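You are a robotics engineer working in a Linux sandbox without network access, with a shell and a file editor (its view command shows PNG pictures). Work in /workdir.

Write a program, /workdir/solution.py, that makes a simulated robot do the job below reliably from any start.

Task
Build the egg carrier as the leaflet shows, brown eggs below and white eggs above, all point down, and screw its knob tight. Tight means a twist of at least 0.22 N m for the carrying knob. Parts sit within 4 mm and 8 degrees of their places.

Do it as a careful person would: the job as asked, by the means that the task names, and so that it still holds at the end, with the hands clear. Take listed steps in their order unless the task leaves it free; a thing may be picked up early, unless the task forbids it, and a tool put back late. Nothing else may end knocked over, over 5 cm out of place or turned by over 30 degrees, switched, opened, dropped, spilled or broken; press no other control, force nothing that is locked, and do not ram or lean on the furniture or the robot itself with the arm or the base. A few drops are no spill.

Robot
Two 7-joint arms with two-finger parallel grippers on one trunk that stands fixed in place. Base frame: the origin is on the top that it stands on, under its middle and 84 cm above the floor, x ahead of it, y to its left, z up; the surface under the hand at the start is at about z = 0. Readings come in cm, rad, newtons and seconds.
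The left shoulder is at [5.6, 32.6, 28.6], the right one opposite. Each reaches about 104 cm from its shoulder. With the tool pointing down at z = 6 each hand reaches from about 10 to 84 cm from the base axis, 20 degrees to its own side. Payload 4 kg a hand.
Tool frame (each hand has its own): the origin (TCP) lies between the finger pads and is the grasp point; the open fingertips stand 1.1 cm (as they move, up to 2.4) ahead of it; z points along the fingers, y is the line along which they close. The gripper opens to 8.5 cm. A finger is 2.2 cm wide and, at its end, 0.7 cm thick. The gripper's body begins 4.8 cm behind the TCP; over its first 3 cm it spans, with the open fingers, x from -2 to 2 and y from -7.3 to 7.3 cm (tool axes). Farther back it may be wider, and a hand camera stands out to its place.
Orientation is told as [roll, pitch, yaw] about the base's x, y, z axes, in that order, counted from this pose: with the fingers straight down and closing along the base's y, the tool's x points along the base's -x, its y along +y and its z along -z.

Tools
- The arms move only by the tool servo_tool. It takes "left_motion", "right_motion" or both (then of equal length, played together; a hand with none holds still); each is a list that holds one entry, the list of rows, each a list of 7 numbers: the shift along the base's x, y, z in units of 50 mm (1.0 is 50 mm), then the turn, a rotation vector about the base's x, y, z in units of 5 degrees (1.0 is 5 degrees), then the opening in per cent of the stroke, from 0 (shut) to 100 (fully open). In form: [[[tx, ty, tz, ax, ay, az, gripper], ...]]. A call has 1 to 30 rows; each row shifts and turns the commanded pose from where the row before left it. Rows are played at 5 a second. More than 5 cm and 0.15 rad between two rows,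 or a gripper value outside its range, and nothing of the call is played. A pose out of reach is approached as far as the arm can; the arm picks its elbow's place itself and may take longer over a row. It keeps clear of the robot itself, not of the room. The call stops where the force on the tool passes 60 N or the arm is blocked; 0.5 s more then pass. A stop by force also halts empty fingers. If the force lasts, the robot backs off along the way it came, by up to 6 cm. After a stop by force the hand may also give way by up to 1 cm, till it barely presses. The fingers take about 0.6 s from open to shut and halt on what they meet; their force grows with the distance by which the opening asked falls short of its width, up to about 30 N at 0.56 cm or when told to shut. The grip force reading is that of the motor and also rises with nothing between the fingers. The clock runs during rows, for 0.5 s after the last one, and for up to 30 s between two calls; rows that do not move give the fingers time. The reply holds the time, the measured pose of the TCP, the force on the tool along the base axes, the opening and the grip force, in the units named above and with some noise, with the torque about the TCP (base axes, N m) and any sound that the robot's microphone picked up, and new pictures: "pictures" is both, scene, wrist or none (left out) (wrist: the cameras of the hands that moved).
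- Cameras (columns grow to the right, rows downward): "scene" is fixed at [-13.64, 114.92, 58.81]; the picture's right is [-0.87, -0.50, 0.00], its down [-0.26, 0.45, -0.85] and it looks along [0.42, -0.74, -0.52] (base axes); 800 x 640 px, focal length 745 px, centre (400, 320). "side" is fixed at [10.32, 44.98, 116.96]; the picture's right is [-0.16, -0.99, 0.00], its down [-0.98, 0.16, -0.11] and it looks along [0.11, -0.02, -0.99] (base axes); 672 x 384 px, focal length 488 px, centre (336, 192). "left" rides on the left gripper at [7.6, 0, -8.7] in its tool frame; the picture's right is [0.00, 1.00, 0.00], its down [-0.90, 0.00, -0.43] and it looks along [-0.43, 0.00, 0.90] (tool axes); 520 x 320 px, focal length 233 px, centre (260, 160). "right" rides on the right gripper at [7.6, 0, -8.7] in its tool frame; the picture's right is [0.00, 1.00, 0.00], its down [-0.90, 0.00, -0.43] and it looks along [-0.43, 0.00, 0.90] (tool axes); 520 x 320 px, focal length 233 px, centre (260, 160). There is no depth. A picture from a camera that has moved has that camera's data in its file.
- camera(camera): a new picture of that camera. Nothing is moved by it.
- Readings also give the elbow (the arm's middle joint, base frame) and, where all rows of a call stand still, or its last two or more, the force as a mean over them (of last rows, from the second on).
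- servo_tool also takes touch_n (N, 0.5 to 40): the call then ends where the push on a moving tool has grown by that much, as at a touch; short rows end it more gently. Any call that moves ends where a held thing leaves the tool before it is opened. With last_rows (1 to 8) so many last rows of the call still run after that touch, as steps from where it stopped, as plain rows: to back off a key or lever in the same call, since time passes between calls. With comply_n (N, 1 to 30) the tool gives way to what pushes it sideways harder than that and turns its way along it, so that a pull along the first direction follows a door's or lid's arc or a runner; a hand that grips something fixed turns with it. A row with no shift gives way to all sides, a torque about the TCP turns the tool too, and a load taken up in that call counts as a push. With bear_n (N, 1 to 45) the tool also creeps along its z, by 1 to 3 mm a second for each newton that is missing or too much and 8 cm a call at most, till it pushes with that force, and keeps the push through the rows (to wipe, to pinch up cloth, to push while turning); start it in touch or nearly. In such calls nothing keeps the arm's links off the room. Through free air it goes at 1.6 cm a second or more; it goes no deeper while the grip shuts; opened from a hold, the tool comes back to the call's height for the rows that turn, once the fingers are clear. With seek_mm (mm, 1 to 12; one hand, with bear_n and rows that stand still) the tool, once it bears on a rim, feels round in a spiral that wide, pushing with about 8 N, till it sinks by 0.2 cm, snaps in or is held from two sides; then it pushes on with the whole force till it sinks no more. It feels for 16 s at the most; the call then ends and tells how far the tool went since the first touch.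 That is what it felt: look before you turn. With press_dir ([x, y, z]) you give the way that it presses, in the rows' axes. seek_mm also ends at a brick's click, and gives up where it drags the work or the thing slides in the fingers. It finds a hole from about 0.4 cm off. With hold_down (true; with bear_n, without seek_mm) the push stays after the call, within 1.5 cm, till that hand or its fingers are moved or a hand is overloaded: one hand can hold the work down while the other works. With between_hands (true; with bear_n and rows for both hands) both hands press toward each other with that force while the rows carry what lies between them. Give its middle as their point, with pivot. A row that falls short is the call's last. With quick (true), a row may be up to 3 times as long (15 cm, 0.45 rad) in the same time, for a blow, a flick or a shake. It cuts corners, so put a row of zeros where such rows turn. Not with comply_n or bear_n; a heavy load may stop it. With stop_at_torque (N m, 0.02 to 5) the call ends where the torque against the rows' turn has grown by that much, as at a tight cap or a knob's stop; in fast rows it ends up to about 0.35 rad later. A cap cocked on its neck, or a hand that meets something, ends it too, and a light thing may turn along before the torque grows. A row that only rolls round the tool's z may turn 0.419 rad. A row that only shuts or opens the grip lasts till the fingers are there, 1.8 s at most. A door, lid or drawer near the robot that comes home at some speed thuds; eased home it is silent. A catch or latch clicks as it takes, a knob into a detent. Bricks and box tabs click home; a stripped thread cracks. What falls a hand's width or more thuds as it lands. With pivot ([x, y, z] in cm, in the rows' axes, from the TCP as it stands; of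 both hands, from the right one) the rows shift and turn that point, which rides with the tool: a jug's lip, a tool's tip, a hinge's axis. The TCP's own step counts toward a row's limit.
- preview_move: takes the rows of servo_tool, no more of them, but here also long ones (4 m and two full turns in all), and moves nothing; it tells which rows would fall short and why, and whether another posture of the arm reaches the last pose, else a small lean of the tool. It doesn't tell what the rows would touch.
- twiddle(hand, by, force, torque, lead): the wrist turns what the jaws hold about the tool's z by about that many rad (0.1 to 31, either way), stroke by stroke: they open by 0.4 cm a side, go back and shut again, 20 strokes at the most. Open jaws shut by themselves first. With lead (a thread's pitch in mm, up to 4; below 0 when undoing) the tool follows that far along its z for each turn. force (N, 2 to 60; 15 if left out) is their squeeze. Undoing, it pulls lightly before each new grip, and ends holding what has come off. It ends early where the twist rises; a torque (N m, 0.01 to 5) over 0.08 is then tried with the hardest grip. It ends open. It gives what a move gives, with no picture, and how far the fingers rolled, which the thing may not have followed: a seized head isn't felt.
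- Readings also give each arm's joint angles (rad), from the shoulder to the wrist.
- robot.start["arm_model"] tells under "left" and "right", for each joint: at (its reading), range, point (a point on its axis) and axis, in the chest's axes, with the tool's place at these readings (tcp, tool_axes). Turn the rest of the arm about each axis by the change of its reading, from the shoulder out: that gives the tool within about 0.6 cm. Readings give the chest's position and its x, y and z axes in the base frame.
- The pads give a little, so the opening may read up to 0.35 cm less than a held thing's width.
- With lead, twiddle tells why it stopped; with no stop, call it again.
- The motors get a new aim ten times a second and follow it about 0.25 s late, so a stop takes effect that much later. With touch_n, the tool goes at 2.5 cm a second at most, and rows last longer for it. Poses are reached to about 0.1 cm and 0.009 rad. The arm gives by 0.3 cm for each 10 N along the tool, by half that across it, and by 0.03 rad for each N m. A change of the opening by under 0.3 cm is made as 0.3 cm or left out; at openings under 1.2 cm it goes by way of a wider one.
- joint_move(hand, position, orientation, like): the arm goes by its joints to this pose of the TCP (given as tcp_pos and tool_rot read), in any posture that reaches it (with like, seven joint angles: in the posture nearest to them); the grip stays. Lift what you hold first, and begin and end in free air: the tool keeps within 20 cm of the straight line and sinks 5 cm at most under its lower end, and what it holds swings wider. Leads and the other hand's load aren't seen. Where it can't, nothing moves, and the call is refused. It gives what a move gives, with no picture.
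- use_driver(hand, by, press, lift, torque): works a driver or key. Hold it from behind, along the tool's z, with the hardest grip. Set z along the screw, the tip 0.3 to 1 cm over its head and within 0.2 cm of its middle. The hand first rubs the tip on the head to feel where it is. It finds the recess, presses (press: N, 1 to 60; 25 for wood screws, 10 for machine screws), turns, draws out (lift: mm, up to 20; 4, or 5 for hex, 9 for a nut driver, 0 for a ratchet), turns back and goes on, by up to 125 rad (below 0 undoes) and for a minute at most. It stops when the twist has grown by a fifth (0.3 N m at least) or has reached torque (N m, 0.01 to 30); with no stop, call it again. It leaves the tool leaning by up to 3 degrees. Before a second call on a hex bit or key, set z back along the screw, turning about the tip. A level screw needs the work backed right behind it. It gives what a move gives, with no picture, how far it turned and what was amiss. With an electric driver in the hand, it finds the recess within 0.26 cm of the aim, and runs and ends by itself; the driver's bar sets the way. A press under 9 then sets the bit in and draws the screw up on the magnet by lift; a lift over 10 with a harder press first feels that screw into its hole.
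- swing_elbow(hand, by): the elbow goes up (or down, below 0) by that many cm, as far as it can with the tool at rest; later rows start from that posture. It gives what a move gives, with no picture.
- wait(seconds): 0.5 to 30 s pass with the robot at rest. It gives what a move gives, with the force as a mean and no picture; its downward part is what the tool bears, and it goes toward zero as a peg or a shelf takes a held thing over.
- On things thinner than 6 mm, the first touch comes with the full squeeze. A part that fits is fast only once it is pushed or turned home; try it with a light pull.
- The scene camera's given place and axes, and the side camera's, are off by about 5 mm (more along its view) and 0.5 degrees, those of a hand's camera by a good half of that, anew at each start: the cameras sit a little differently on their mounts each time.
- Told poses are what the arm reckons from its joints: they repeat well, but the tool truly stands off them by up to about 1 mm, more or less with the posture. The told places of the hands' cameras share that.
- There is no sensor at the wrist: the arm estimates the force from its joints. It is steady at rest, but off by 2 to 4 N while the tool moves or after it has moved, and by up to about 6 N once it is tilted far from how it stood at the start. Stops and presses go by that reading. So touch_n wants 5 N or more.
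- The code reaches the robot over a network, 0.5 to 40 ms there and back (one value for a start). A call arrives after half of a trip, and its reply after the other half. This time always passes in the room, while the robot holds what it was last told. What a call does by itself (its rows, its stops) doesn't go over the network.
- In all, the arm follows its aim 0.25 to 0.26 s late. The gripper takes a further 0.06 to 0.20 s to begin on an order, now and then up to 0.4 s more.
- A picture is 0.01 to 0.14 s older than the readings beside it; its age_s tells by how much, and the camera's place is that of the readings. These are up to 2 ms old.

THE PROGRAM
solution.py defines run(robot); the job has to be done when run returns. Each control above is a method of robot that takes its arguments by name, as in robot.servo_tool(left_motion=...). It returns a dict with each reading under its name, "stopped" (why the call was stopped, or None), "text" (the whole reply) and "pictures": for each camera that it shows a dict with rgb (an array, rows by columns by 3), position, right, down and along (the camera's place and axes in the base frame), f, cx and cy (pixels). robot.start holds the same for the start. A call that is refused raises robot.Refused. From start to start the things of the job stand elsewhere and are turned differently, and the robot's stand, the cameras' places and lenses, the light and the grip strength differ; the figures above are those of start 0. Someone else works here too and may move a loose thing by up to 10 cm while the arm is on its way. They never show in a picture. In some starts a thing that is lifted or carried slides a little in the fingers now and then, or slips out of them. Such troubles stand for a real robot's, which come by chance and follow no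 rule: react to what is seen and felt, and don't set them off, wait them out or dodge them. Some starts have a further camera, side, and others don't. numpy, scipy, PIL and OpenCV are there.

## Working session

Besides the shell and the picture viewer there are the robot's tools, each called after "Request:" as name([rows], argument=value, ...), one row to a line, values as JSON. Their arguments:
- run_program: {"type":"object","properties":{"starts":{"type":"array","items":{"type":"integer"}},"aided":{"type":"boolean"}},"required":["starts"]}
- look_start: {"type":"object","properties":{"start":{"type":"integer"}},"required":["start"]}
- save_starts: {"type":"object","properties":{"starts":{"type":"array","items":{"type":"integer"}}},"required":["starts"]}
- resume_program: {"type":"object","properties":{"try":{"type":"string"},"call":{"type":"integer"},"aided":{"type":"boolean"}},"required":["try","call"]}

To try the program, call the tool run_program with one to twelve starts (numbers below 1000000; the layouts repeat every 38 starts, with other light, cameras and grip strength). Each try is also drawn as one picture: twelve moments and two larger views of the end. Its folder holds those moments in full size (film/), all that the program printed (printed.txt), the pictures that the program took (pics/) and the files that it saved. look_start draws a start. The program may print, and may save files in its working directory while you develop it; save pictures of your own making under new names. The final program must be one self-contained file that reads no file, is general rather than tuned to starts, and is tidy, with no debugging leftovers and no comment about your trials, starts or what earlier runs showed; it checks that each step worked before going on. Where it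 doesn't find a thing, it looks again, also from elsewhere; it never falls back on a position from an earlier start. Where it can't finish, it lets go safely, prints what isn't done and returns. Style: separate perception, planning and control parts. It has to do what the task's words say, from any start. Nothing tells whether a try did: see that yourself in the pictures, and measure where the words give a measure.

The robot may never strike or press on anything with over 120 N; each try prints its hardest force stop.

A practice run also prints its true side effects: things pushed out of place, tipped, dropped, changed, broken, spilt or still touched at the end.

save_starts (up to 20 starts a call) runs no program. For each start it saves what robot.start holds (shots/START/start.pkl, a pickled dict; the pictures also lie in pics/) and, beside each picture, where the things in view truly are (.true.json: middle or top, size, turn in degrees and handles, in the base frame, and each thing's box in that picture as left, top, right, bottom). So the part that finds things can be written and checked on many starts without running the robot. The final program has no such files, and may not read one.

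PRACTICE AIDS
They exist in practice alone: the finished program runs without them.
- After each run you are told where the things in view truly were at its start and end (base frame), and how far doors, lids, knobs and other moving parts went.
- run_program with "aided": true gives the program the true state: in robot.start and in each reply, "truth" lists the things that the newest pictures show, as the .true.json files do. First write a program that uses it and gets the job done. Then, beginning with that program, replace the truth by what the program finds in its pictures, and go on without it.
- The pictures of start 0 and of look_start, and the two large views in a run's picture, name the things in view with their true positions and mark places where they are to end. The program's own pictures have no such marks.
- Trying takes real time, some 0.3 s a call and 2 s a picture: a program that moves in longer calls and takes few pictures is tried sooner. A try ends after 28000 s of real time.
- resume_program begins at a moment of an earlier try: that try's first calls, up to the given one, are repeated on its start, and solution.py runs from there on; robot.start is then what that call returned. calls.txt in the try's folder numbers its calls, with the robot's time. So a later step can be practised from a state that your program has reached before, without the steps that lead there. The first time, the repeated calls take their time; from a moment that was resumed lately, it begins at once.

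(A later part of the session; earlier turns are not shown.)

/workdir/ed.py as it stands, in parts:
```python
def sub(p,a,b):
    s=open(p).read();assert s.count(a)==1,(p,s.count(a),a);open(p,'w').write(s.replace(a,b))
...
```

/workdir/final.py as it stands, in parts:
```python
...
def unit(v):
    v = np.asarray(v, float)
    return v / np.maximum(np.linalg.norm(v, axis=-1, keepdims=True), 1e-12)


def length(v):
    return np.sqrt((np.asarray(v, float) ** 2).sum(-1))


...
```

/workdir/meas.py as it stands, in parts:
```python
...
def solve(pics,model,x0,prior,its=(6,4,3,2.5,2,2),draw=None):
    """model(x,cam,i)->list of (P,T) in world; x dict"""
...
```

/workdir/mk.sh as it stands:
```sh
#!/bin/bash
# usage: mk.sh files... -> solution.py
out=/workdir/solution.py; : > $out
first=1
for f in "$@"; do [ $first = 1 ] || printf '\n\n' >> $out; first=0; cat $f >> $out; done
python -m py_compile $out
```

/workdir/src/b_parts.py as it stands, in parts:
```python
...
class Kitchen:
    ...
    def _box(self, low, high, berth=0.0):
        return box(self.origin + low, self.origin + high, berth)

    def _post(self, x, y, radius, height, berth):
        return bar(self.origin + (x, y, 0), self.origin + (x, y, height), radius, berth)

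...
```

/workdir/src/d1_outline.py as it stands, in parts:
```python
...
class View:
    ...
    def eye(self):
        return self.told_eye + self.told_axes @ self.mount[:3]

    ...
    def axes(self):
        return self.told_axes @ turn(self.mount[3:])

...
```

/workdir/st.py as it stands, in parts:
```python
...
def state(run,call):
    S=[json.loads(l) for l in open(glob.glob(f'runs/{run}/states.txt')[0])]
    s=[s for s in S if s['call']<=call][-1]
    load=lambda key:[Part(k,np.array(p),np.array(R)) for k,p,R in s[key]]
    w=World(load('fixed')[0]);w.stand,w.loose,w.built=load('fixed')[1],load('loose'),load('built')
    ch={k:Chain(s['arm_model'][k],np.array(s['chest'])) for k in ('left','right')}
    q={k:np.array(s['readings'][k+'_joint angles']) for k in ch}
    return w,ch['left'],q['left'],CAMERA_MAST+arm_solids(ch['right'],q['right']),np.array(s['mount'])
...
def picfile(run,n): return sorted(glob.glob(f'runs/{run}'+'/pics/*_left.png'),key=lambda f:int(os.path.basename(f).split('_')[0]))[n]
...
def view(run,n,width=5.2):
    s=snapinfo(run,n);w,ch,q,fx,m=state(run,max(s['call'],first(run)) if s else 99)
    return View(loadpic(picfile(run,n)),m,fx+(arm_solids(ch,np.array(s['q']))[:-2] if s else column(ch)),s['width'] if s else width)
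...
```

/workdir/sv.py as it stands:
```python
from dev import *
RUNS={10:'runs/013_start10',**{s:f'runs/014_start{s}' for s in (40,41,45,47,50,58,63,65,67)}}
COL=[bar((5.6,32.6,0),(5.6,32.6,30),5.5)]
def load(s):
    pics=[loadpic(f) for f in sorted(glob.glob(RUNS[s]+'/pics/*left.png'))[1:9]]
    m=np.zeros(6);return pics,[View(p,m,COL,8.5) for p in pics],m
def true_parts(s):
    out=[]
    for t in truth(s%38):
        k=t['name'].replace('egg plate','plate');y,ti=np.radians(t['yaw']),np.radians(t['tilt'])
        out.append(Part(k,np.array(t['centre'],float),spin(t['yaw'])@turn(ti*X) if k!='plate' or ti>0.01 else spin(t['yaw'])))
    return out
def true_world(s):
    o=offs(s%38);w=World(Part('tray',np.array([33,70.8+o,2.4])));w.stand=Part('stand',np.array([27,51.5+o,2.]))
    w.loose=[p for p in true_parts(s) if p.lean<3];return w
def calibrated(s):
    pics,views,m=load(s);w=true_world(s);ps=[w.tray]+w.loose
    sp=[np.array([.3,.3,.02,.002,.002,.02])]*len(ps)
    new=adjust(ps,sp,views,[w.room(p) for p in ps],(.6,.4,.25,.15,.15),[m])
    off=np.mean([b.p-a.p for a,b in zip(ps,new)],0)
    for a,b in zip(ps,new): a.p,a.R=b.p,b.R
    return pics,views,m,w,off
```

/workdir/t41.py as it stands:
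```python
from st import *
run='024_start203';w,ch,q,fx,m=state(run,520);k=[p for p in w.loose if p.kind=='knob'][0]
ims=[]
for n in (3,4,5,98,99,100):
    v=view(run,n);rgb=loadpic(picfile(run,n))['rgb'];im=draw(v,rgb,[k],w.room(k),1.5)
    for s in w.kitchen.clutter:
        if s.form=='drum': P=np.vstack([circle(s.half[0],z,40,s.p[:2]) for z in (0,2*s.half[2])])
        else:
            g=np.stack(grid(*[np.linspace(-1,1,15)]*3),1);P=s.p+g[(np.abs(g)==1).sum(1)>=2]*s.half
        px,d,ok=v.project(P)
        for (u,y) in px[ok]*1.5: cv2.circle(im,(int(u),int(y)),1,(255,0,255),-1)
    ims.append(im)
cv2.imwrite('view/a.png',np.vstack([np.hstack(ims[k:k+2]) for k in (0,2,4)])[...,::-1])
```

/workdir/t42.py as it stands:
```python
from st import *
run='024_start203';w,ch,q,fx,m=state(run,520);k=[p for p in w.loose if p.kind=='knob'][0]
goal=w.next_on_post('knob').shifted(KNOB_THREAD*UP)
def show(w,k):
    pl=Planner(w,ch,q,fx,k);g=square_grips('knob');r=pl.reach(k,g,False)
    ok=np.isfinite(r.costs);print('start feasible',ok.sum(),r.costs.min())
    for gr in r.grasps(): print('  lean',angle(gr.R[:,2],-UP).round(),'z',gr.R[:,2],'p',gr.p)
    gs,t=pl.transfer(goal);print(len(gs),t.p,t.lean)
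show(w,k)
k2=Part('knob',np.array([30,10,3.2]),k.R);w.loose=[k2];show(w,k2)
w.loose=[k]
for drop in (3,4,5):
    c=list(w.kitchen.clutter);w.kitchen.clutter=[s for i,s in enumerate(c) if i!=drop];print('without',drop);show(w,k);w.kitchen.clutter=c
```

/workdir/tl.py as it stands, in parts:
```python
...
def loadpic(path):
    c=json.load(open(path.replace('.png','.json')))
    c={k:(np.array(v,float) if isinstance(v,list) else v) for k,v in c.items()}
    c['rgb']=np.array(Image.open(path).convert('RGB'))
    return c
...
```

```bash
cd /workdir && cat src/a_head.py src/b_parts.py
```

```text
"""Builds the egg carrier of the leaflet with the left arm and its hand camera.

The file has five parts: models (parts, robot, kitchen), perception, planning,
control, and the job itself.  Lengths are in cm, in the robot's base frame.
"""
import re
from contextlib import suppress
from dataclasses import dataclass, field, replace
from functools import cache, cached_property
from itertools import groupby, islice

import cv2
import numpy as np
from scipy.spatial.transform import Rotation

X, Y, UP = np.eye(3)
TOOL_DOWN = np.diag([-1.0, 1.0, -1.0])


def unit(v):
    v = np.asarray(v, float)
    return v / np.maximum(np.linalg.norm(v, axis=-1, keepdims=True), 1e-12)


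def length(v):
    return np.sqrt((np.asarray(v, float) ** 2).sum(-1))


def turn(rotvec):
    return Rotation.from_rotvec(rotvec).as_matrix()


def turn_between(a, b):
    """Rotation vector(s) that take the orientation a to the orientation b."""
    return Rotation.from_matrix(b @ np.swapaxes(a, -1, -2)).as_rotvec()


def spin(degrees):
    """Rotation(s) about the vertical."""
    return turn(np.multiply.outer(np.radians(degrees), UP))


def upright_to(axis):
    """The least rotation that takes the vertical to this axis."""
    normal = np.cross(UP, axis)
    if length(normal) < 1e-9:
        return np.eye(3) if axis[2] > 0 else turn(np.pi * X)
    return turn(unit(normal) * np.arctan2(length(normal), axis[2]))


def angle(a, b):
    """Angle between two directions, in degrees."""
    return np.degrees(np.arccos(np.clip((unit(a) * unit(b)).sum(-1), -1, 1)))


def tool_axes(heading, tilt):
    """Tool orientation(s): turned by heading about the vertical, and tilted about the
    closing line so that the camera sinks (tilt > 0) or rises (tilt < 0).  In degrees."""
    return spin(heading) @ turn(np.multiply.outer(-np.radians(tilt), Y)) @ TOOL_DOWN


def grid(*values):
    """All combinations of the values, as one flat array for each."""
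    return [axis.ravel().astype(float) for axis in np.meshgrid(*values, indexing="ij")]


def circle(radius, z=0.0, n=48, centre=(0.0, 0.0)):
    a = np.arange(n) * 2 * np.pi / n
    return np.stack([centre[0] + radius * np.cos(a), centre[1] + radius * np.sin(a), np.full(n, z)], 1)
# =============================================================================
# Models: the parts and the kitchen
# =============================================================================

@dataclass(frozen=True, eq=False)
class Solid:
    """A box, drum or egg-like ellipsoid, with the berth that the robot gives it."""
    form: str
    p: np.ndarray
    half: tuple
    R: np.ndarray = field(default_factory=lambda: np.eye(3))
    berth: float = 0.0

    def distance(self, points):
        local, half = (points - self.p) @ self.R, np.array(self.half)
        if self.form == "egg":
            scaled = length(local / half)
            return scaled * (scaled - 1) / np.maximum(length(local / half ** 2), 1e-9)
        if self.form == "drum":
            out = np.stack([length(local[..., :2]) - half[0], np.abs(local[..., 2]) - half[2]], -1)
        else:
            out = np.abs(local) - half
        return length(np.maximum(out, 0)) + np.minimum(out.max(-1), 0)

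    def chord(self, points, eye):
        """How much of the line from each point to the eye runs inside."""
        start, way = (points - self.p) @ self.R / self.half, (eye - points) @ self.R / self.half
        enter, leave = 0.0, 1.0
        for axes in {"box": ([0], [1], [2]), "drum": ([0, 1], [2]), "egg": ([0, 1, 2],)}[self.form]:
            a = (way[..., axes] ** 2).sum(-1) + 1e-12
            b = (start[..., axes] * way[..., axes]).sum(-1)
            root = np.sqrt(np.maximum(b * b - a * ((start[..., axes] ** 2).sum(-1) - 1), 0))
            enter, leave = np.maximum(enter, (-b - root) / a), np.minimum(leave, (root - b) / a)
        return np.maximum(leave - enter, 0) * length(eye - points)


def box(low, high, berth=0.0):
    low, high = np.array(low, float), np.array(high, float)
    return Solid("box", (low + high) / 2, tuple((high - low) / 2), berth=berth)


def bar(a, b, radius, berth=0.0):
    a, b = np.array(a, float), np.array(b, float)
    return Solid("drum", (a + b) / 2, (radius, radius, length(b - a) / 2), upright_to(unit(b - a)), berth)


@dataclass(frozen=True)
class Shape:
    """A round part: its profile (radius, height above its middle) from the underside round to
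    the top, the width and the stretch of its axis at which it is gripped, and the ring of six
    holes that it may have."""
    profile: tuple
    grip: tuple = ()
    hole_ring: float = 0.0
    hole_radius: float = 0.0

    @cached_property
    def drums(self):
        """Radius, bottom and top of the drums that enclose it."""
        return [(max(r, s), a, b) for (r, a), (s, b) in zip(self.profile, self.profile[1:]) if b > a]

    @cached_property
    def radius(self):
        return max(r for r, _ in self.profile)

    @cached_property
    def half_height(self):
        return -min(z for _, z in self.profile)


def egg_shape(radius=2.14, half=2.85, taper=0.105):
    t = np.linspace(0, np.pi, 61)
    return Shape(tuple(zip(radius * np.sin(t) * (1 - taper * np.cos(t)), -half * np.cos(t))), (2 * radius, 0.3, 0.3))


def bored(*outside):
    """The profile of a part that slides on the post."""
    low, high = outside[0][1], outside[-1][1]
    return (BORE, low + 0.3), (BORE, low), *outside, (BORE, high), (BORE, high - 0.3)


BORE, POST_RADIUS, POST_LENGTH = 0.5, 0.45, 18.4
SHAPES = {
    "brown egg": egg_shape(),
    "white egg": egg_shape(),
    "short spacer": Shape(bored((1.0, -1.0), (1.0, 1.0)), (2.0, -1.0, 1.0)),
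    "long spacer": Shape(bored((1.0, -2.1), (1.0, 2.1)), (2.0, -2.1, 2.1)),
    "plate": Shape(bored((7.8, -1.1), (7.8, -0.75), (1.1, -0.75), (1.1, 1.1)), (2.2, -0.75, 1.1), 5.3, 1.85),
    "lid": Shape(bored((5.8, -1.1), (5.8, -0.75), (1.1, -0.75), (1.1, 1.1)), (2.2, -0.75, 1.1), 3.6, 0.8),
    "knob": Shape(((0.45, -1.5), (0.45, -1.8), (0.95, -1.8), (0.95, -0.3), (1.8, 0.0), (1.8, 1.4), (1.4, 1.8), (0, 1.8)),
                  (3.6, 0.0, 1.4)),
    "stand": Shape(((0, -0.6), (6.0, -0.6), (6.0, 0.6), (POST_RADIUS, 0.6), (POST_RADIUS, 17.2),
                    (0.4, 17.2), (0.4, 0.6 + POST_LENGTH), (0, 0.6 + POST_LENGTH))),
    "tray": Shape(((0, -1.0), (15.3, -1.0))),
}
TRAY_HALF = (12.2, 9.2, 1.0)
TRAY_HOLES = np.array([(x, y, 1.0) for x in (-9, -3, 3, 9) for y in (-6, 0, 6)], float)
EGG_WAIST = 0.3         # the widest ring lies this far above an egg's middle
EGG_SEAT = 1.2          # an egg's middle above the hole that it sits in
EGG_SWIVEL = -0.45      # and the point of its axis about which it can swivel there
EGG_LYING = 80          # degrees by which a lying egg leans
KNOB_THREAD = 0.74      # the knob is screwed down by this much
MAT_TOP = 1.4
LOW_LAYER = 7.5         # no loose part reaches higher
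HOLES_HEADING = 90      # the leaflet has a hole of each plate and of the lid in this direction
BILL = ["short spacer", "plate", *["brown egg"] * 6, "long spacer", "plate", *["white egg"] * 6,
        "long spacer", "lid", "knob"]       # in the order of the leaflet's steps


@dataclass(eq=False)
class Part:
    """A thing of the job; the third column of R is its axis, up when it is the right way up."""
    kind: str
    p: np.ndarray
    R: np.ndarray = field(default_factory=lambda: np.eye(3))

    @property
    def shape(self):
        return SHAPES[self.kind]

    @property
    def axis(self):
        return self.R[:, 2]

    @property
    def lean(self):
        return angle(self.axis, UP)

    @property
    def is_egg(self):
        return self.kind.endswith("egg")

    @property
    def is_spacer(self):
        return self.kind.endswith("spacer")

    @property
    def hole_turn(self):
        """By how many degrees its holes stand off the leaflet's direction."""
        return (np.degrees(np.arctan2(self.R[1, 0], self.R[0, 0])) - HOLES_HEADING + 30) % 60 - 30

    def at(self, local):
        return self.p + np.asarray(local, float) @ self.R.T

    def moved(self, p, R):
        """This part, given in the frame p, R, as seen from the base."""
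        return Part(self.kind, p + R @ self.p, R @ self.R)

    def seen_from(self, p, R):
        return Part(self.kind, (self.p - p) @ R, R.T @ self.R)

    def shifted(self, by):
        return Part(self.kind, self.p + by, self.R)

    def turned(self, R, pivot):
        return Part(self.kind, pivot + R @ (self.p - pivot), R @ self.R)

    def take_pose(self, other):
        self.p, self.R = other.p, other.R

    def holes(self):
        if self.kind == "tray":
            return self.at(TRAY_HOLES)
        return self.at(circle(self.shape.hole_ring, self.shape.drums[0][2], 6))

    def drop(self):
        """How far its lowest point lies under its middle."""
        r, z = np.array(self.shape.profile).T
        return np.max(r * length(self.axis[:2]) - z * self.axis[2])

    def solids(self, berth=0.0):
        if self.is_egg:
            half = self.shape.radius, self.shape.radius, self.shape.half_height - 0.05
            return [Solid("egg", self.at(0.12 * UP), half, self.R, berth)]
        if self.kind == "tray":
            return [Solid("box", self.p, TRAY_HALF, self.R, berth)]
        return [Solid("drum", self.at((a + b) / 2 * UP), (r, r, (b - a) / 2), self.R, berth)
                for r, a, b in self.shape.drums]

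    def balls(self):
        """Balls (x, y, z, radius) that outline the part."""
        if self.is_egg:
            local = [(0, 0, EGG_WAIST, self.shape.radius), (0, 0, 1.0, 1.85), (0, 0, -0.6, 1.9), (0, 0, -1.35, 1.5)]
        else:
            local = [(x, y, z, 0.0) for r, a, b in self.shape.drums for z in np.linspace(a, b, 1 + round(b - a))
                     for x, y, _ in circle(r, n=max(8, round(5 * r)))]
            local += [(x, y, z, 0.3) for r, a, _ in self.shape.drums for ring in np.arange(2.0, r - 0.5, 1.6)
                      for x, y, z in circle(ring, a + 0.3, round(3.5 * ring))]
        local = np.array(local, float)
        return np.hstack([self.at(local[:, :3]), local[:, 3:]])


class Kitchen:
    """The fixed furnishing round the mat.  The robot stands somewhere along the counter, so
    all of it is laid out from the place of the egg tray, which the cameras give."""

    def __init__(self, tray):
        self.origin = tray.p * (1, 1, 0) - (6.0, 19.3, 0)
        self.mat = self._box((-9.0, -57.5, 0), (21.0, 29.5, MAT_TOP))
        self.counter = self._box((-35, -170, -10), (45, 31.5, 0))
        slope = turn(np.radians(28) * Y)
        self.leaflet = Solid("box", self.origin + (31.4, -19.8, 13.5), (0.5, 21.0, 15.6), slope, 0.15)
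        self.behind_leaflet = [self._box((25.5, -41, 0), (45, 1, 3))]
        self.pegs = [self._post(16.4, y, 0.35, 2.5, 0.15) for y in (-22.5, -16.5, -10.5)]
        self.clutter = [
            self._post(34.3, 11.8, 5.95, 17.5, 0.15),          # canister
            self._post(26.0, -52.0, 3.7, 24.0, 0.6),           # washing-up liquid
            self._post(33.0, -46.5, 4.8, 29.5, 0.6),           # spray bottle
            self._post(23.5, -65.0, 6.0, 16.5, 0.6),           # jug
            self._box((-8.5, -99, 0), (19.5, -71, 11.5), 0.6),  # pan
            self._box((20, -130, 0), (45, -68, 22), 1.0),      # colander and tubs
            self._box((30, -68, 0), (45, -50, 32), 1.0),       # bottles
        ]
        self.walls = [
            self._box((13.7, -10.5, 46.5), (45, 46, 140), 1.6),   # shelf with the dish rack
            self._box((15.5, -115, 45.5), (45, -10, 140), 1.6),   # spice shelves
            self._box((28, -13, 36), (45, -7, 47), 1.0),          # shelf brackets
            self._box((44, -200, -10), (60, 200, 140), 1.5),      # back wall
            self._box((19.5, 44.5, -84), (45, 160, 140), 1.5),    # side wall
        ]

    def _box(self, low, high, berth=0.0):
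        return box(self.origin + low, self.origin + high, berth)

    def _post(self, x, y, radius, height, berth):
        return bar(self.origin + (x, y, 0), self.origin + (x, y, height), radius, berth)

    def solids(self):
        return [self.mat, self.counter, self.leaflet] + self.pegs + self.clutter + self.walls


class Obstacles:
    """Distances to a set of solids."""

    def __init__(self, solids):
        self.solids = list(solids)
        middles = np.array([s.p for s in self.solids]).reshape(-1, 3)
        spans = np.array([np.abs(s.R) @ s.half + s.berth for s in self.solids]).reshape(-1, 3)
        self.low, self.high = middles - spans, middles + spans

    def clearance(self, centres, radii, limit=3.0):
        """The least gap, up to the limit, of each of n groups of balls (n, m, 3)."""
        gaps = np.full(len(centres), limit)
        if not len(centres):
            return gaps
        reach = np.broadcast_to(radii, centres.shape[1:2]) + limit
        low, high = (centres - reach[:, None]).min(1), (centres + reach[:, None]).max(1)
        near = ((low[:, None] < self.high) & (high[:, None] > self.low)).all(2)
        for k in np.flatnonzero(near.any(0)):
            rows, solid = near[:, k], self.solids[k]
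            gaps[rows] = np.minimum(gaps[rows], (solid.distance(centres[rows]) - radii).min(1) - solid.berth)
        return gaps

    def hide(self, points, eye):
        """Which of the points cannot be seen from the eye."""
        hidden = np.zeros(len(points), bool)
        if len(points) and self.solids:
            middle = points.mean(0)
            way, spread = unit(eye - middle), length(points - middle).max()
            offset, size = (self.low + self.high) / 2 - middle, length(self.high - self.low) / 2 + spread
            along = np.clip(offset @ way, 0, length(eye - middle))
            for k in np.flatnonzero(length(offset - along[:, None] * way) < size):
                hidden |= self.solids[k].chord(points, eye) > 0.35
        return hidden


class World:
    """What is known of the scene: the fixtures, the loose parts and the parts built in."""

    def __init__(self, tray):
        self.tray, self.kitchen, self.stand = tray, Kitchen(tray), None
        self.loose, self.built = [], []

    def parts(self):
        return [part for part in (self.tray, self.stand, *self.built, *self.loose) if part]

    def solids(self, without=()):
        return self.kitchen.solids() + [s for part in self.parts() if part not in without for s in part.solids()]

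    def room(self, *without):
        return Obstacles(self.solids(without))

    def floor(self, points, reach=0.0):
        """Height of the highest surface that could bear a thing within the reach of these points."""
        height = np.zeros(np.shape(points)[:-1])
        for base in [self.kitchen.mat] + [part.solids()[0] for part in (self.tray, self.stand) if part]:
            level = np.asarray(points) * (1, 1, 0) + base.p[2] * UP
            height = np.where(base.distance(level) < reach, np.maximum(height, base.p[2] + base.half[2]), height)
        return height

    def holes(self):
        """The holes in which an egg can sit."""
        return np.vstack([part.holes() for part in (self.tray, *self.built) if part.kind in ("tray", "plate")])

    @property
    def post_top(self):
        return self.stand.at(self.stand.shape.profile[-1][1] * UP)[2]

    def next_on_post(self, kind):
        """The pose in which a part comes to lie on the stack."""
        stacked = [part for part in (self.stand, *self.built) if not part.is_egg]
        height = stacked[-1].p[2] + stacked[-1].shape.half_height + SHAPES[kind].half_height
        return Part(kind, self.stand.p * (1, 1, 0) + height * UP, spin(HOLES_HEADING))

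    def tier(self):
        """The uppermost plate and what has been built in since."""
        return self.built[max(k for k, part in enumerate(self.built) if part.kind == "plate"):]

    def riding_on(self, base):
        """The tray or the stand, and the parts that would move with it."""
        if base is self.stand:
            return [base] + self.built
        return [base] + [part for part in self.loose if length(base.holes() + EGG_SEAT * UP - part.p).min() < 1.0]

    def over_plate(self, part):
        return part.is_egg and any(other.kind == "plate" and length(other.p - part.p) < 6.5 for other in self.built)

    def turn_round_post(self, parts, degrees):
        for part in parts:
            part.take_pose(part.turned(spin(degrees), self.stand.p))

    def forget(self, part):
        self.loose, self.built = ([other for other in parts if other is not part] for parts in (self.loose, self.built))

    def on_post(self, part):
        return not part.is_egg and length((part.p - self.stand.p)[:2]) < 0.8 and part.lean < 15

    def in_carrier(self, part):
        return self.on_post(part) or self.over_plate(part)

    def missing(self, kind):
        return BILL.count(kind) - sum(part.kind == kind for part in self.parts())

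    def spots(self, pitch, area=None):
        """Points on the counter and the mat that the furnishing leaves free: all round the job, or
        within an area given by its middle and radius."""
        x, y = grid(np.arange(-28, 38, pitch), np.arange(-68, 32, pitch))
        points = self.kitchen.origin + np.stack([x, y, 0 * x], 1)
        if area is not None:
            points = points[length((points - area[0])[:, :2]) < area[1]]
        points[:, 2] = self.floor(points)
        furnishing = Obstacles(self.kitchen.clutter + [self.kitchen.leaflet] + self.kitchen.behind_leaflet)
        return points[furnishing.clearance(points[:, None] + UP, np.zeros(1)) > 0]
```

```bash
cd /workdir && python t41.py && python t43.py && cat st.py
```

```text
bottom [ 24.14 -67.22   5.1 ] [-0.12 -0.2   0.27  0.05 -0.09 -0.04  0.29  0.15 -0.26 -0.04]
top [ 22.27 -65.83   5.16  15.2 ] [-0.08 -0.72  0.02  0.63  1.94 -1.75  1.27 -1.53 -0.94  1.15] spout [ 17.5 -62.4  15.2] [ 20.93 -59.09  15.2 ]
pan foot [array([ -1.05, -82.97,   0.  ]), array([ 13.93, -74.93,   0.  ]), array([ -3.94, -75.12,   0.  ]), array([ 15.04, -76.1 ,   0.  ]), array([ 13.49, -75.06,   0.  ]), array([ -5.71, -75.09,   0.  ]), array([ -4.  , -75.95,   0.  ]), array([ 15.65, -75.85,   0.  ])]
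rim 9 [[0.2, -74.0, 9.0], [15.3, -75.0, 9.0], [-2.7, -74.8, 9.0], [12.5, -74.4, 9.0], [15.3, -73.1, 9.0], [-2.3, -73.3, 9.0], [-6.2, -75.1, 9.0], [14.0, -75.0, 9.0]]
rim 10 [[0.2, -72.4, 10.0], [13.6, -73.3, 10.0], [-1.7, -72.4, 10.0], [11.8, -72.1, 10.0], [15.0, -72.5, 10.0], [-1.4, -72.7, 10.0], [-6.1, -72.6, 10.0], [13.3, -72.5, 10.0]]
rim 11 [[0.2, -70.8, 11.0], [11.9, -71.6, 11.0], [-0.6, -70.1, 11.0], [11.1, -69.8, 11.0], [14.8, -71.9, 11.0], [-0.4, -72.1, 11.0], [-5.9, -70.1, 11.0], [12.5, -70.0, 11.0]]
corner [ 17.36 -73.96  10.  ] [ 16.1  -72.82  10.  ] handle [array([ 24.47, -77.12,   3.  ]), array([ 21.19, -74.81,   5.  ]), array([ 17.91, -72.49,   7.  ])] [ 17.77 -70.3   14.  ]
from sv import *
def state(run,call):
    S=[json.loads(l) for l in open(glob.glob(f'runs/{run}/states.txt')[0])]
    s=[s for s in S if s['call']<=call][-1]
    load=lambda key:[Part(k,np.array(p),np.array(R)) for k,p,R in s[key]]
    w=World(load('fixed')[0]);w.stand,w.loose,w.built=load('fixed')[1],load('loose'),load('built')
    ch={k:Chain(s['arm_model'][k],np.array(s['chest'])) for k in ('left','right')}
    q={k:np.array(s['readings'][k+'_joint angles']) for k in ch}
    return w,ch['left'],q['left'],CAMERA_MAST+arm_solids(ch['right'],q['right']),np.array(s['mount'])
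log=lambda *a:print(*a)
def picfile(run,n): return sorted(glob.glob(f'runs/{run}'+'/pics/*_left.png'),key=lambda f:int(os.path.basename(f).split('_')[0]))[n]
def snapinfo(run,n):
    f=f'runs/{run}'+'/snaps.txt'
    return [s for s in map(json.loads,open(f)) if s['n']==n][0] if os.path.exists(f) else None
def view(run,n,width=5.2):
    s=snapinfo(run,n);w,ch,q,fx,m=state(run,max(s['call'],first(run)) if s else 99)
    return View(loadpic(picfile(run,n)),m,fx+(arm_solids(ch,np.array(s['q']))[:-2] if s else column(ch)),s['width'] if s else width)
def first(run): return json.loads(open(glob.glob(f'runs/{run}/states.txt')[0]).readline())['call']
def crop(run,n,v,parts,room,half=60,s=3):
    im=draw(v,loadpic(picfile(run,n))['rgb'],parts,room,s);u,y=(v.project(np.mean([p.p for p in parts],0)[None])[0][0]*s).astype(int)
    im=np.pad(im,((half*s,)*2,(half*s,)*2,(0,0)));return im[max(y,0):max(y,0)+2*half*s,max(u,0):max(u,0)+2*half*s]
```

View /workdir/view/a.png

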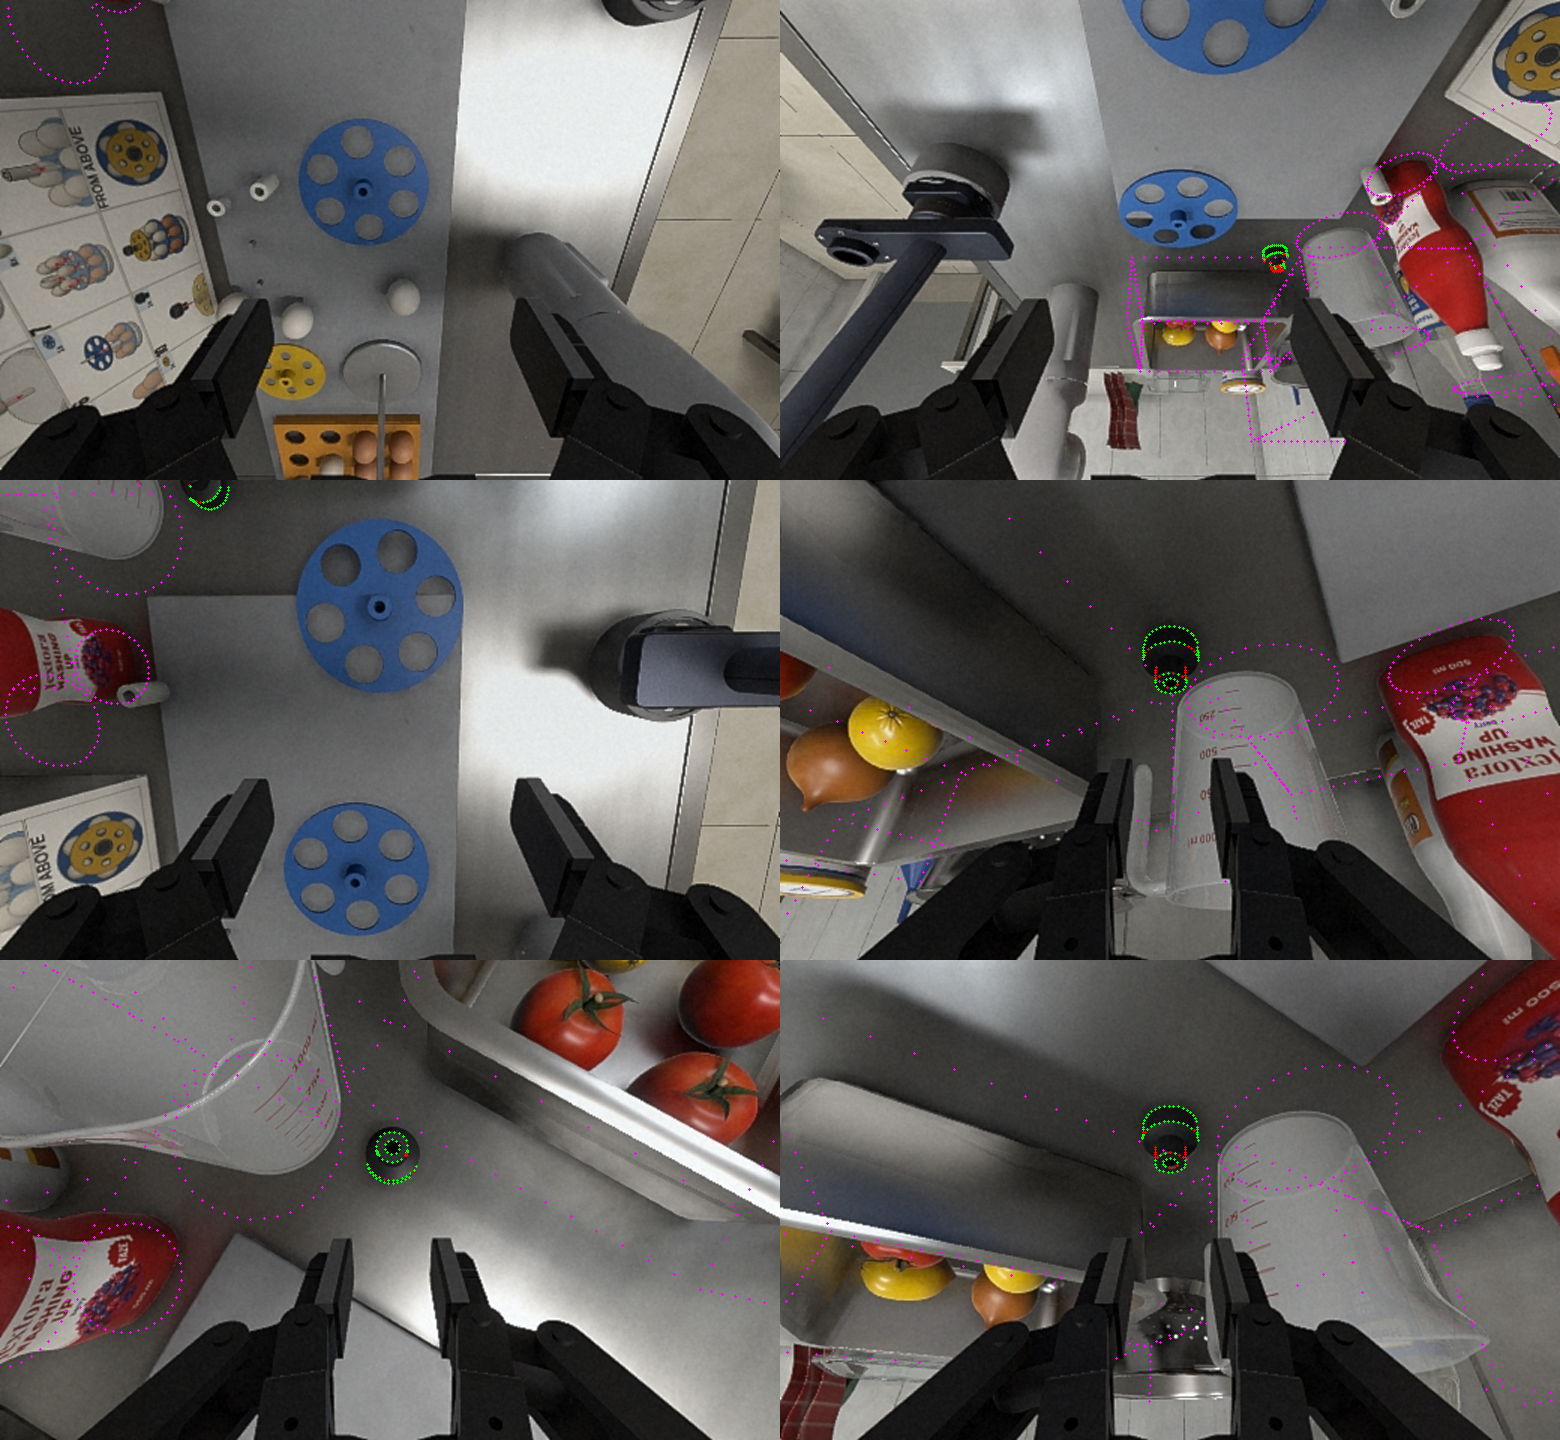

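```bash
cd /workdir && cat > t44.py <<'EOF'
from st import *
from scipy.optimize import least_squares
run='024_start203';w,ch,q,fx,m=state(run,520);o=w.kitchen.origin
V={n:view(run,n) for n in (4,5,98,99,100)};off={4:(780,0),5:(0,480),98:(780,480),99:(0,960),100:(780,960)}
def ray(n,u,v):
    x=V[n];px=(np.array([u,v])-off[n]+.5)/1.5-.5;return x.eye-o,unit(x.axes@[*(px-x.centre)/x.f,1])
def at(n,u,v,z): e,d=ray(n,u,v);return e+d*(z-e[2])/d[2]
bot=[(98,1180,712),(98,1245,672),(98,1303,698),(100,1219,1160),(100,1290,1111),(100,1356,1133),(99,290,1175),(99,340,1110),(5,120,558),(5,162,515),(100,1300,1190),(98,1240,740)]
top=[(99,0,1141),(99,100,1132),(99,200,1105),(99,280,1050),(99,312,985),(100,1250,1352),(100,1330,1362),(98,1180,897),(98,1215,905)]
sil=[(99,330,1040),(99,338,1090),(100,1218,1200),(100,1218,1300),(98,1177,750),(98,1170,860),(98,1320,760),(98,1345,830),(100,1390,1200),(100,1420,1265),(5,50,540),(5,10,528)]
def f(x):
    c,r0,r1,h=x[:2],x[2],x[3],x[4]
    a=[length(at(*b,0)[:2]-c)-r0 for b in bot]
    b_=[length(at(*b,h)[:2]-c)-r1 for b in top]
    s=[]
    for b in sil:
        e,d=ray(*b);t=np.linspace(0,80,1600);P=e+t[:,None]*d;P=P[(P[:,2]>0)&(P[:,2]<h)]
        s.append((length(P[:,:2]-c)-(r0+(r1-r0)*P[:,2]/h)).min())
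    return np.array(a+b_+s)
r=least_squares(f,[23,-66,4.5,5.5,15],loss='soft_l1',f_scale=0.2,diff_step=1e-3);print(r.x.round(2));print(r.fun.round(1))
h=r.x[4]
def tri(*bs):
    A=np.zeros((3,3));B=np.zeros(3)
    for b in bs:
        e,d=ray(*b);M=np.eye(3)-np.outer(d,d);A+=M;B+=M@e
    p=np.linalg.solve(A,B);return p.round(1),[round(float(length(np.cross(p-ray(*b)[0],ray(*b)[1]))),1) for b in bs]
print('spout',at(100,1488,1342,h),at(4,1430,335,h),tri((100,1488,1342),(4,1430,335)))
print('handle low end',tri((98,1142,768),(100,1213,1248)), 'top',tri((98,1140,880),(99,333,965)))
EOF
python t44.py; python - <<'EOF'
import sys; sys.path.insert(0,'/workdir')
import os; os.chdir('/workdir')
from st import *
run='024_start203'
ims=[cv2.resize(loadpic(picfile(run,n))['rgb'],None,fx=3,fy=3,interpolation=cv2.INTER_CUBIC) for n in (99,100)]
cv2.imwrite('view/a.png',np.vstack(ims)[...,::-1])
EOF
```

```text
[ 23.76 -67.22   4.84   6.23  15.29]
[-0.  -0.3  0.6 -0.  -0.1  0.4  0.3  0.1 -0.  -0.1 -0.   0.4  0.4 -0.1  0.1  0.4  0.4  3.1 -0.2  1.6 -1.8 -0.   0.  -0.  -0.1 -0.1 -0.3 -0.1 -0.2  0.1 -0.2 -0.3 -0.4]
spout [ 20.4  -58.9   15.29] [ 31.03 -64.85  15.29] (array([ 29.3, -62.3,  14.9]), [1.2, 1.2])
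handle low end (array([ 23.9, -76.8,   3.2]), [0.1, 0.1]) top (array([ 17.5, -71.1,  14. ]), [0.8, 0.8])
```

View /workdir/view/a.png

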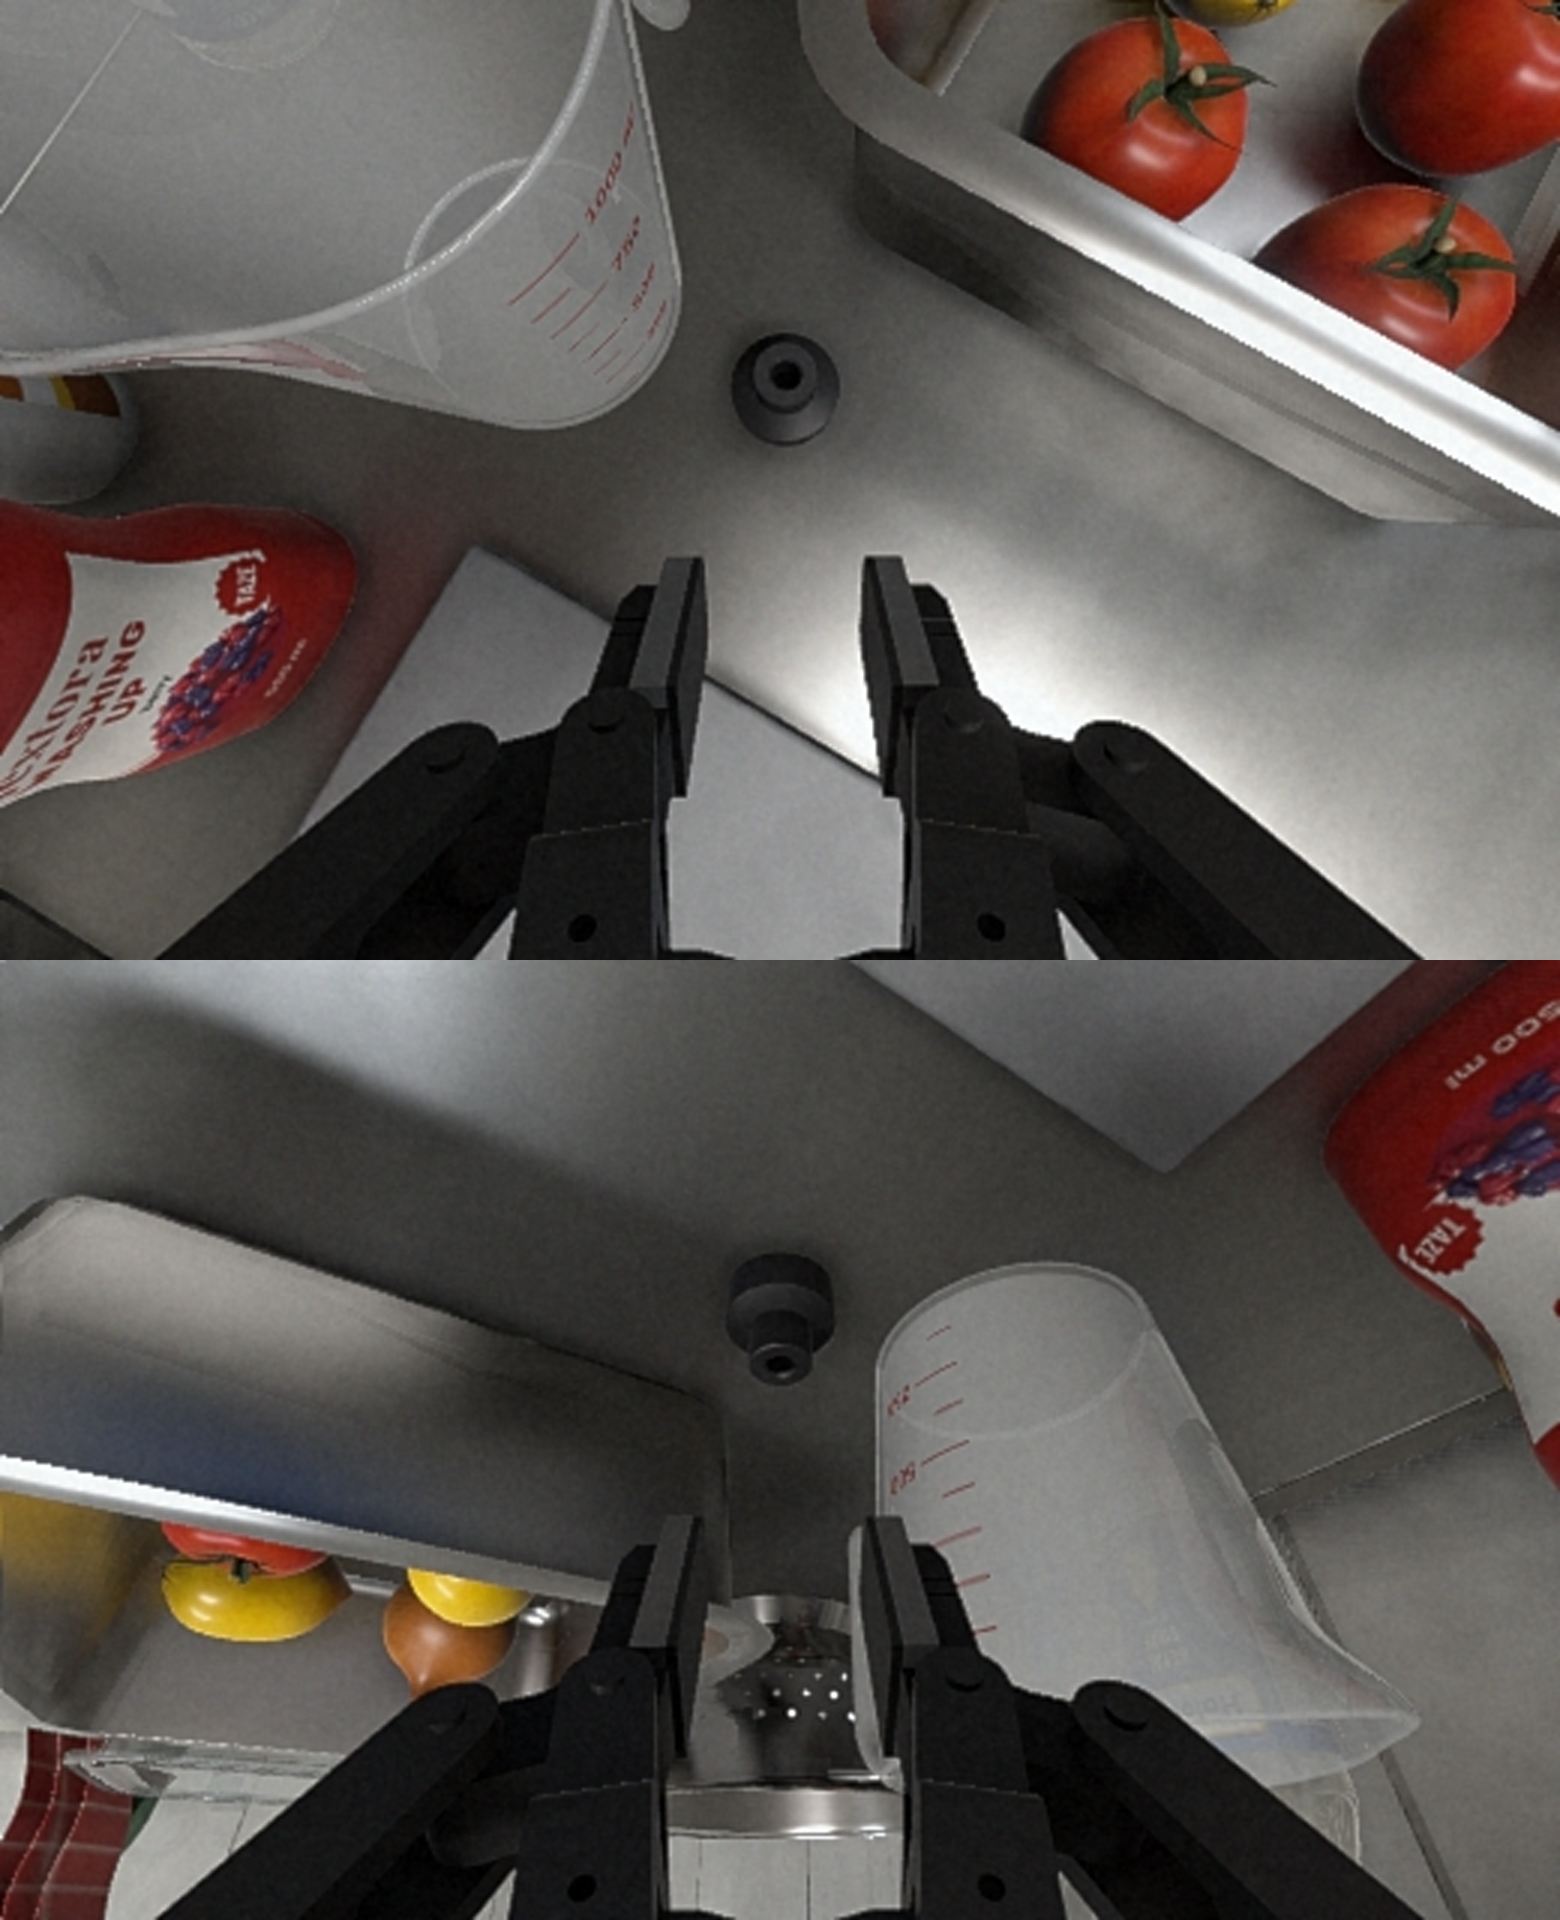

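```bash
cd /workdir && cat ed.py && python - <<'EOF'
from ed import *
sub('src/b_parts.py','''            self._post(34.3, 11.8, 5.95, 17.5, 0.15),          # canister
            self._post(26.0, -52.0, 3.7, 24.0, 0.6),           # washing-up liquid
            self._post(33.0, -46.5, 4.8, 29.5, 0.6),           # spray bottle
            self._post(23.5, -65.0, 6.0, 16.5, 0.6),           # jug
            self._box((-8.5, -99, 0), (19.5, -71, 11.5), 0.6),  # pan
            self._box((20, -130, 0), (45, -68, 22), 1.0),      # colander and tubs
            self._box((30, -68, 0), (45, -50, 32), 1.0),       # bottles
''','''            self._post(34.3, 11.8, 5.95, 17.5, 0.15),                 # canister
            self._post(26.0, -52.0, 3.7, 24.0, 0.6),                  # washing-up liquid
            self._post(33.0, -46.5, 4.8, 29.5, 0.6),                  # spray bottle
            self._post(23.8, -67.2, 6.3, 15.6, 0.4),                  # jug
            self._box((20.5, -63, 10), (27, -58.3, 15.6), 0.4),       # its spout
            self._box((-7.5, -99, 8), (18, -72.3, 10.4), 0.4),        # rim of the pan
            self._box((-6.5, -99, 0), (17, -73.8, 8), 0.4),           # pan
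            self._box((20, -130, 0), (45, -72, 22), 1.0),             # colander and tubs
            self._box((30, -72, 0), (45, -50, 32), 1.0),              # bottles
''')
EOF
./mk.sh src/*.py && python t41.py && python t42.py 2>&1 | head -20; grep -n "clutter" src/*.py
```

```text
def sub(p,a,b):
    s=open(p).read();assert s.count(a)==1,(p,s.count(a),a);open(p,'w').write(s.replace(a,b))
def between(p,a,b,new):
    s=open(p).read();i=s.index(a);j=s.index(b,i) if b else len(s);open(p,'w').write(s[:i]+new+s[j:])
start feasible 0 inf
0 [27.06 51.51 22.06] 0.0
start feasible 1366 1.9763244549559387
  lean 8.0 z [-0.01 -0.13 -0.99] p [29.96  9.53  4.42]
  lean 8.0 z [-0.04 -0.12 -0.99] p [29.84  9.55  4.42]
  lean 8.0 z [-0.07 -0.11 -0.99] p [29.73  9.61  4.42]
  lean 8.0 z [-0.1  -0.08 -0.99] p [29.64  9.69  4.42]
4 [32.1  15.28  3.2 ] 89.99999999999999
without 3
start feasible 80 2.9086637938454807
  lean 30.0 z [ 0.21 -0.45 -0.87] p [ 41.4  -16.17   2.84]
  lean 30.0 z [ 0.21 -0.45 -0.87] p [ 41.4  -16.17   2.84]
  lean 30.0 z [ 0.32 -0.38 -0.87] p [ 41.11 -15.97   2.84]
  lean 30.0 z [ 0.32 -0.38 -0.87] p [ 41.11 -15.97   2.84]
4 [32.1  15.28  3.2 ] 89.99999999999999
without 4
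start feasible 0 inf
0 [27.06 51.51 22.06] 0.0
without 5
start feasible 14 4.254658871565672
src/b_parts.py:205:        self.clutter = [
src/b_parts.py:231:        return [self.mat, self.counter, self.leaflet] + self.pegs + self.clutter + self.walls
src/b_parts.py:344:        furnishing = Obstacles(self.kitchen.clutter + [self.kitchen.leaflet] + self.kitchen.behind_leaflet)
```

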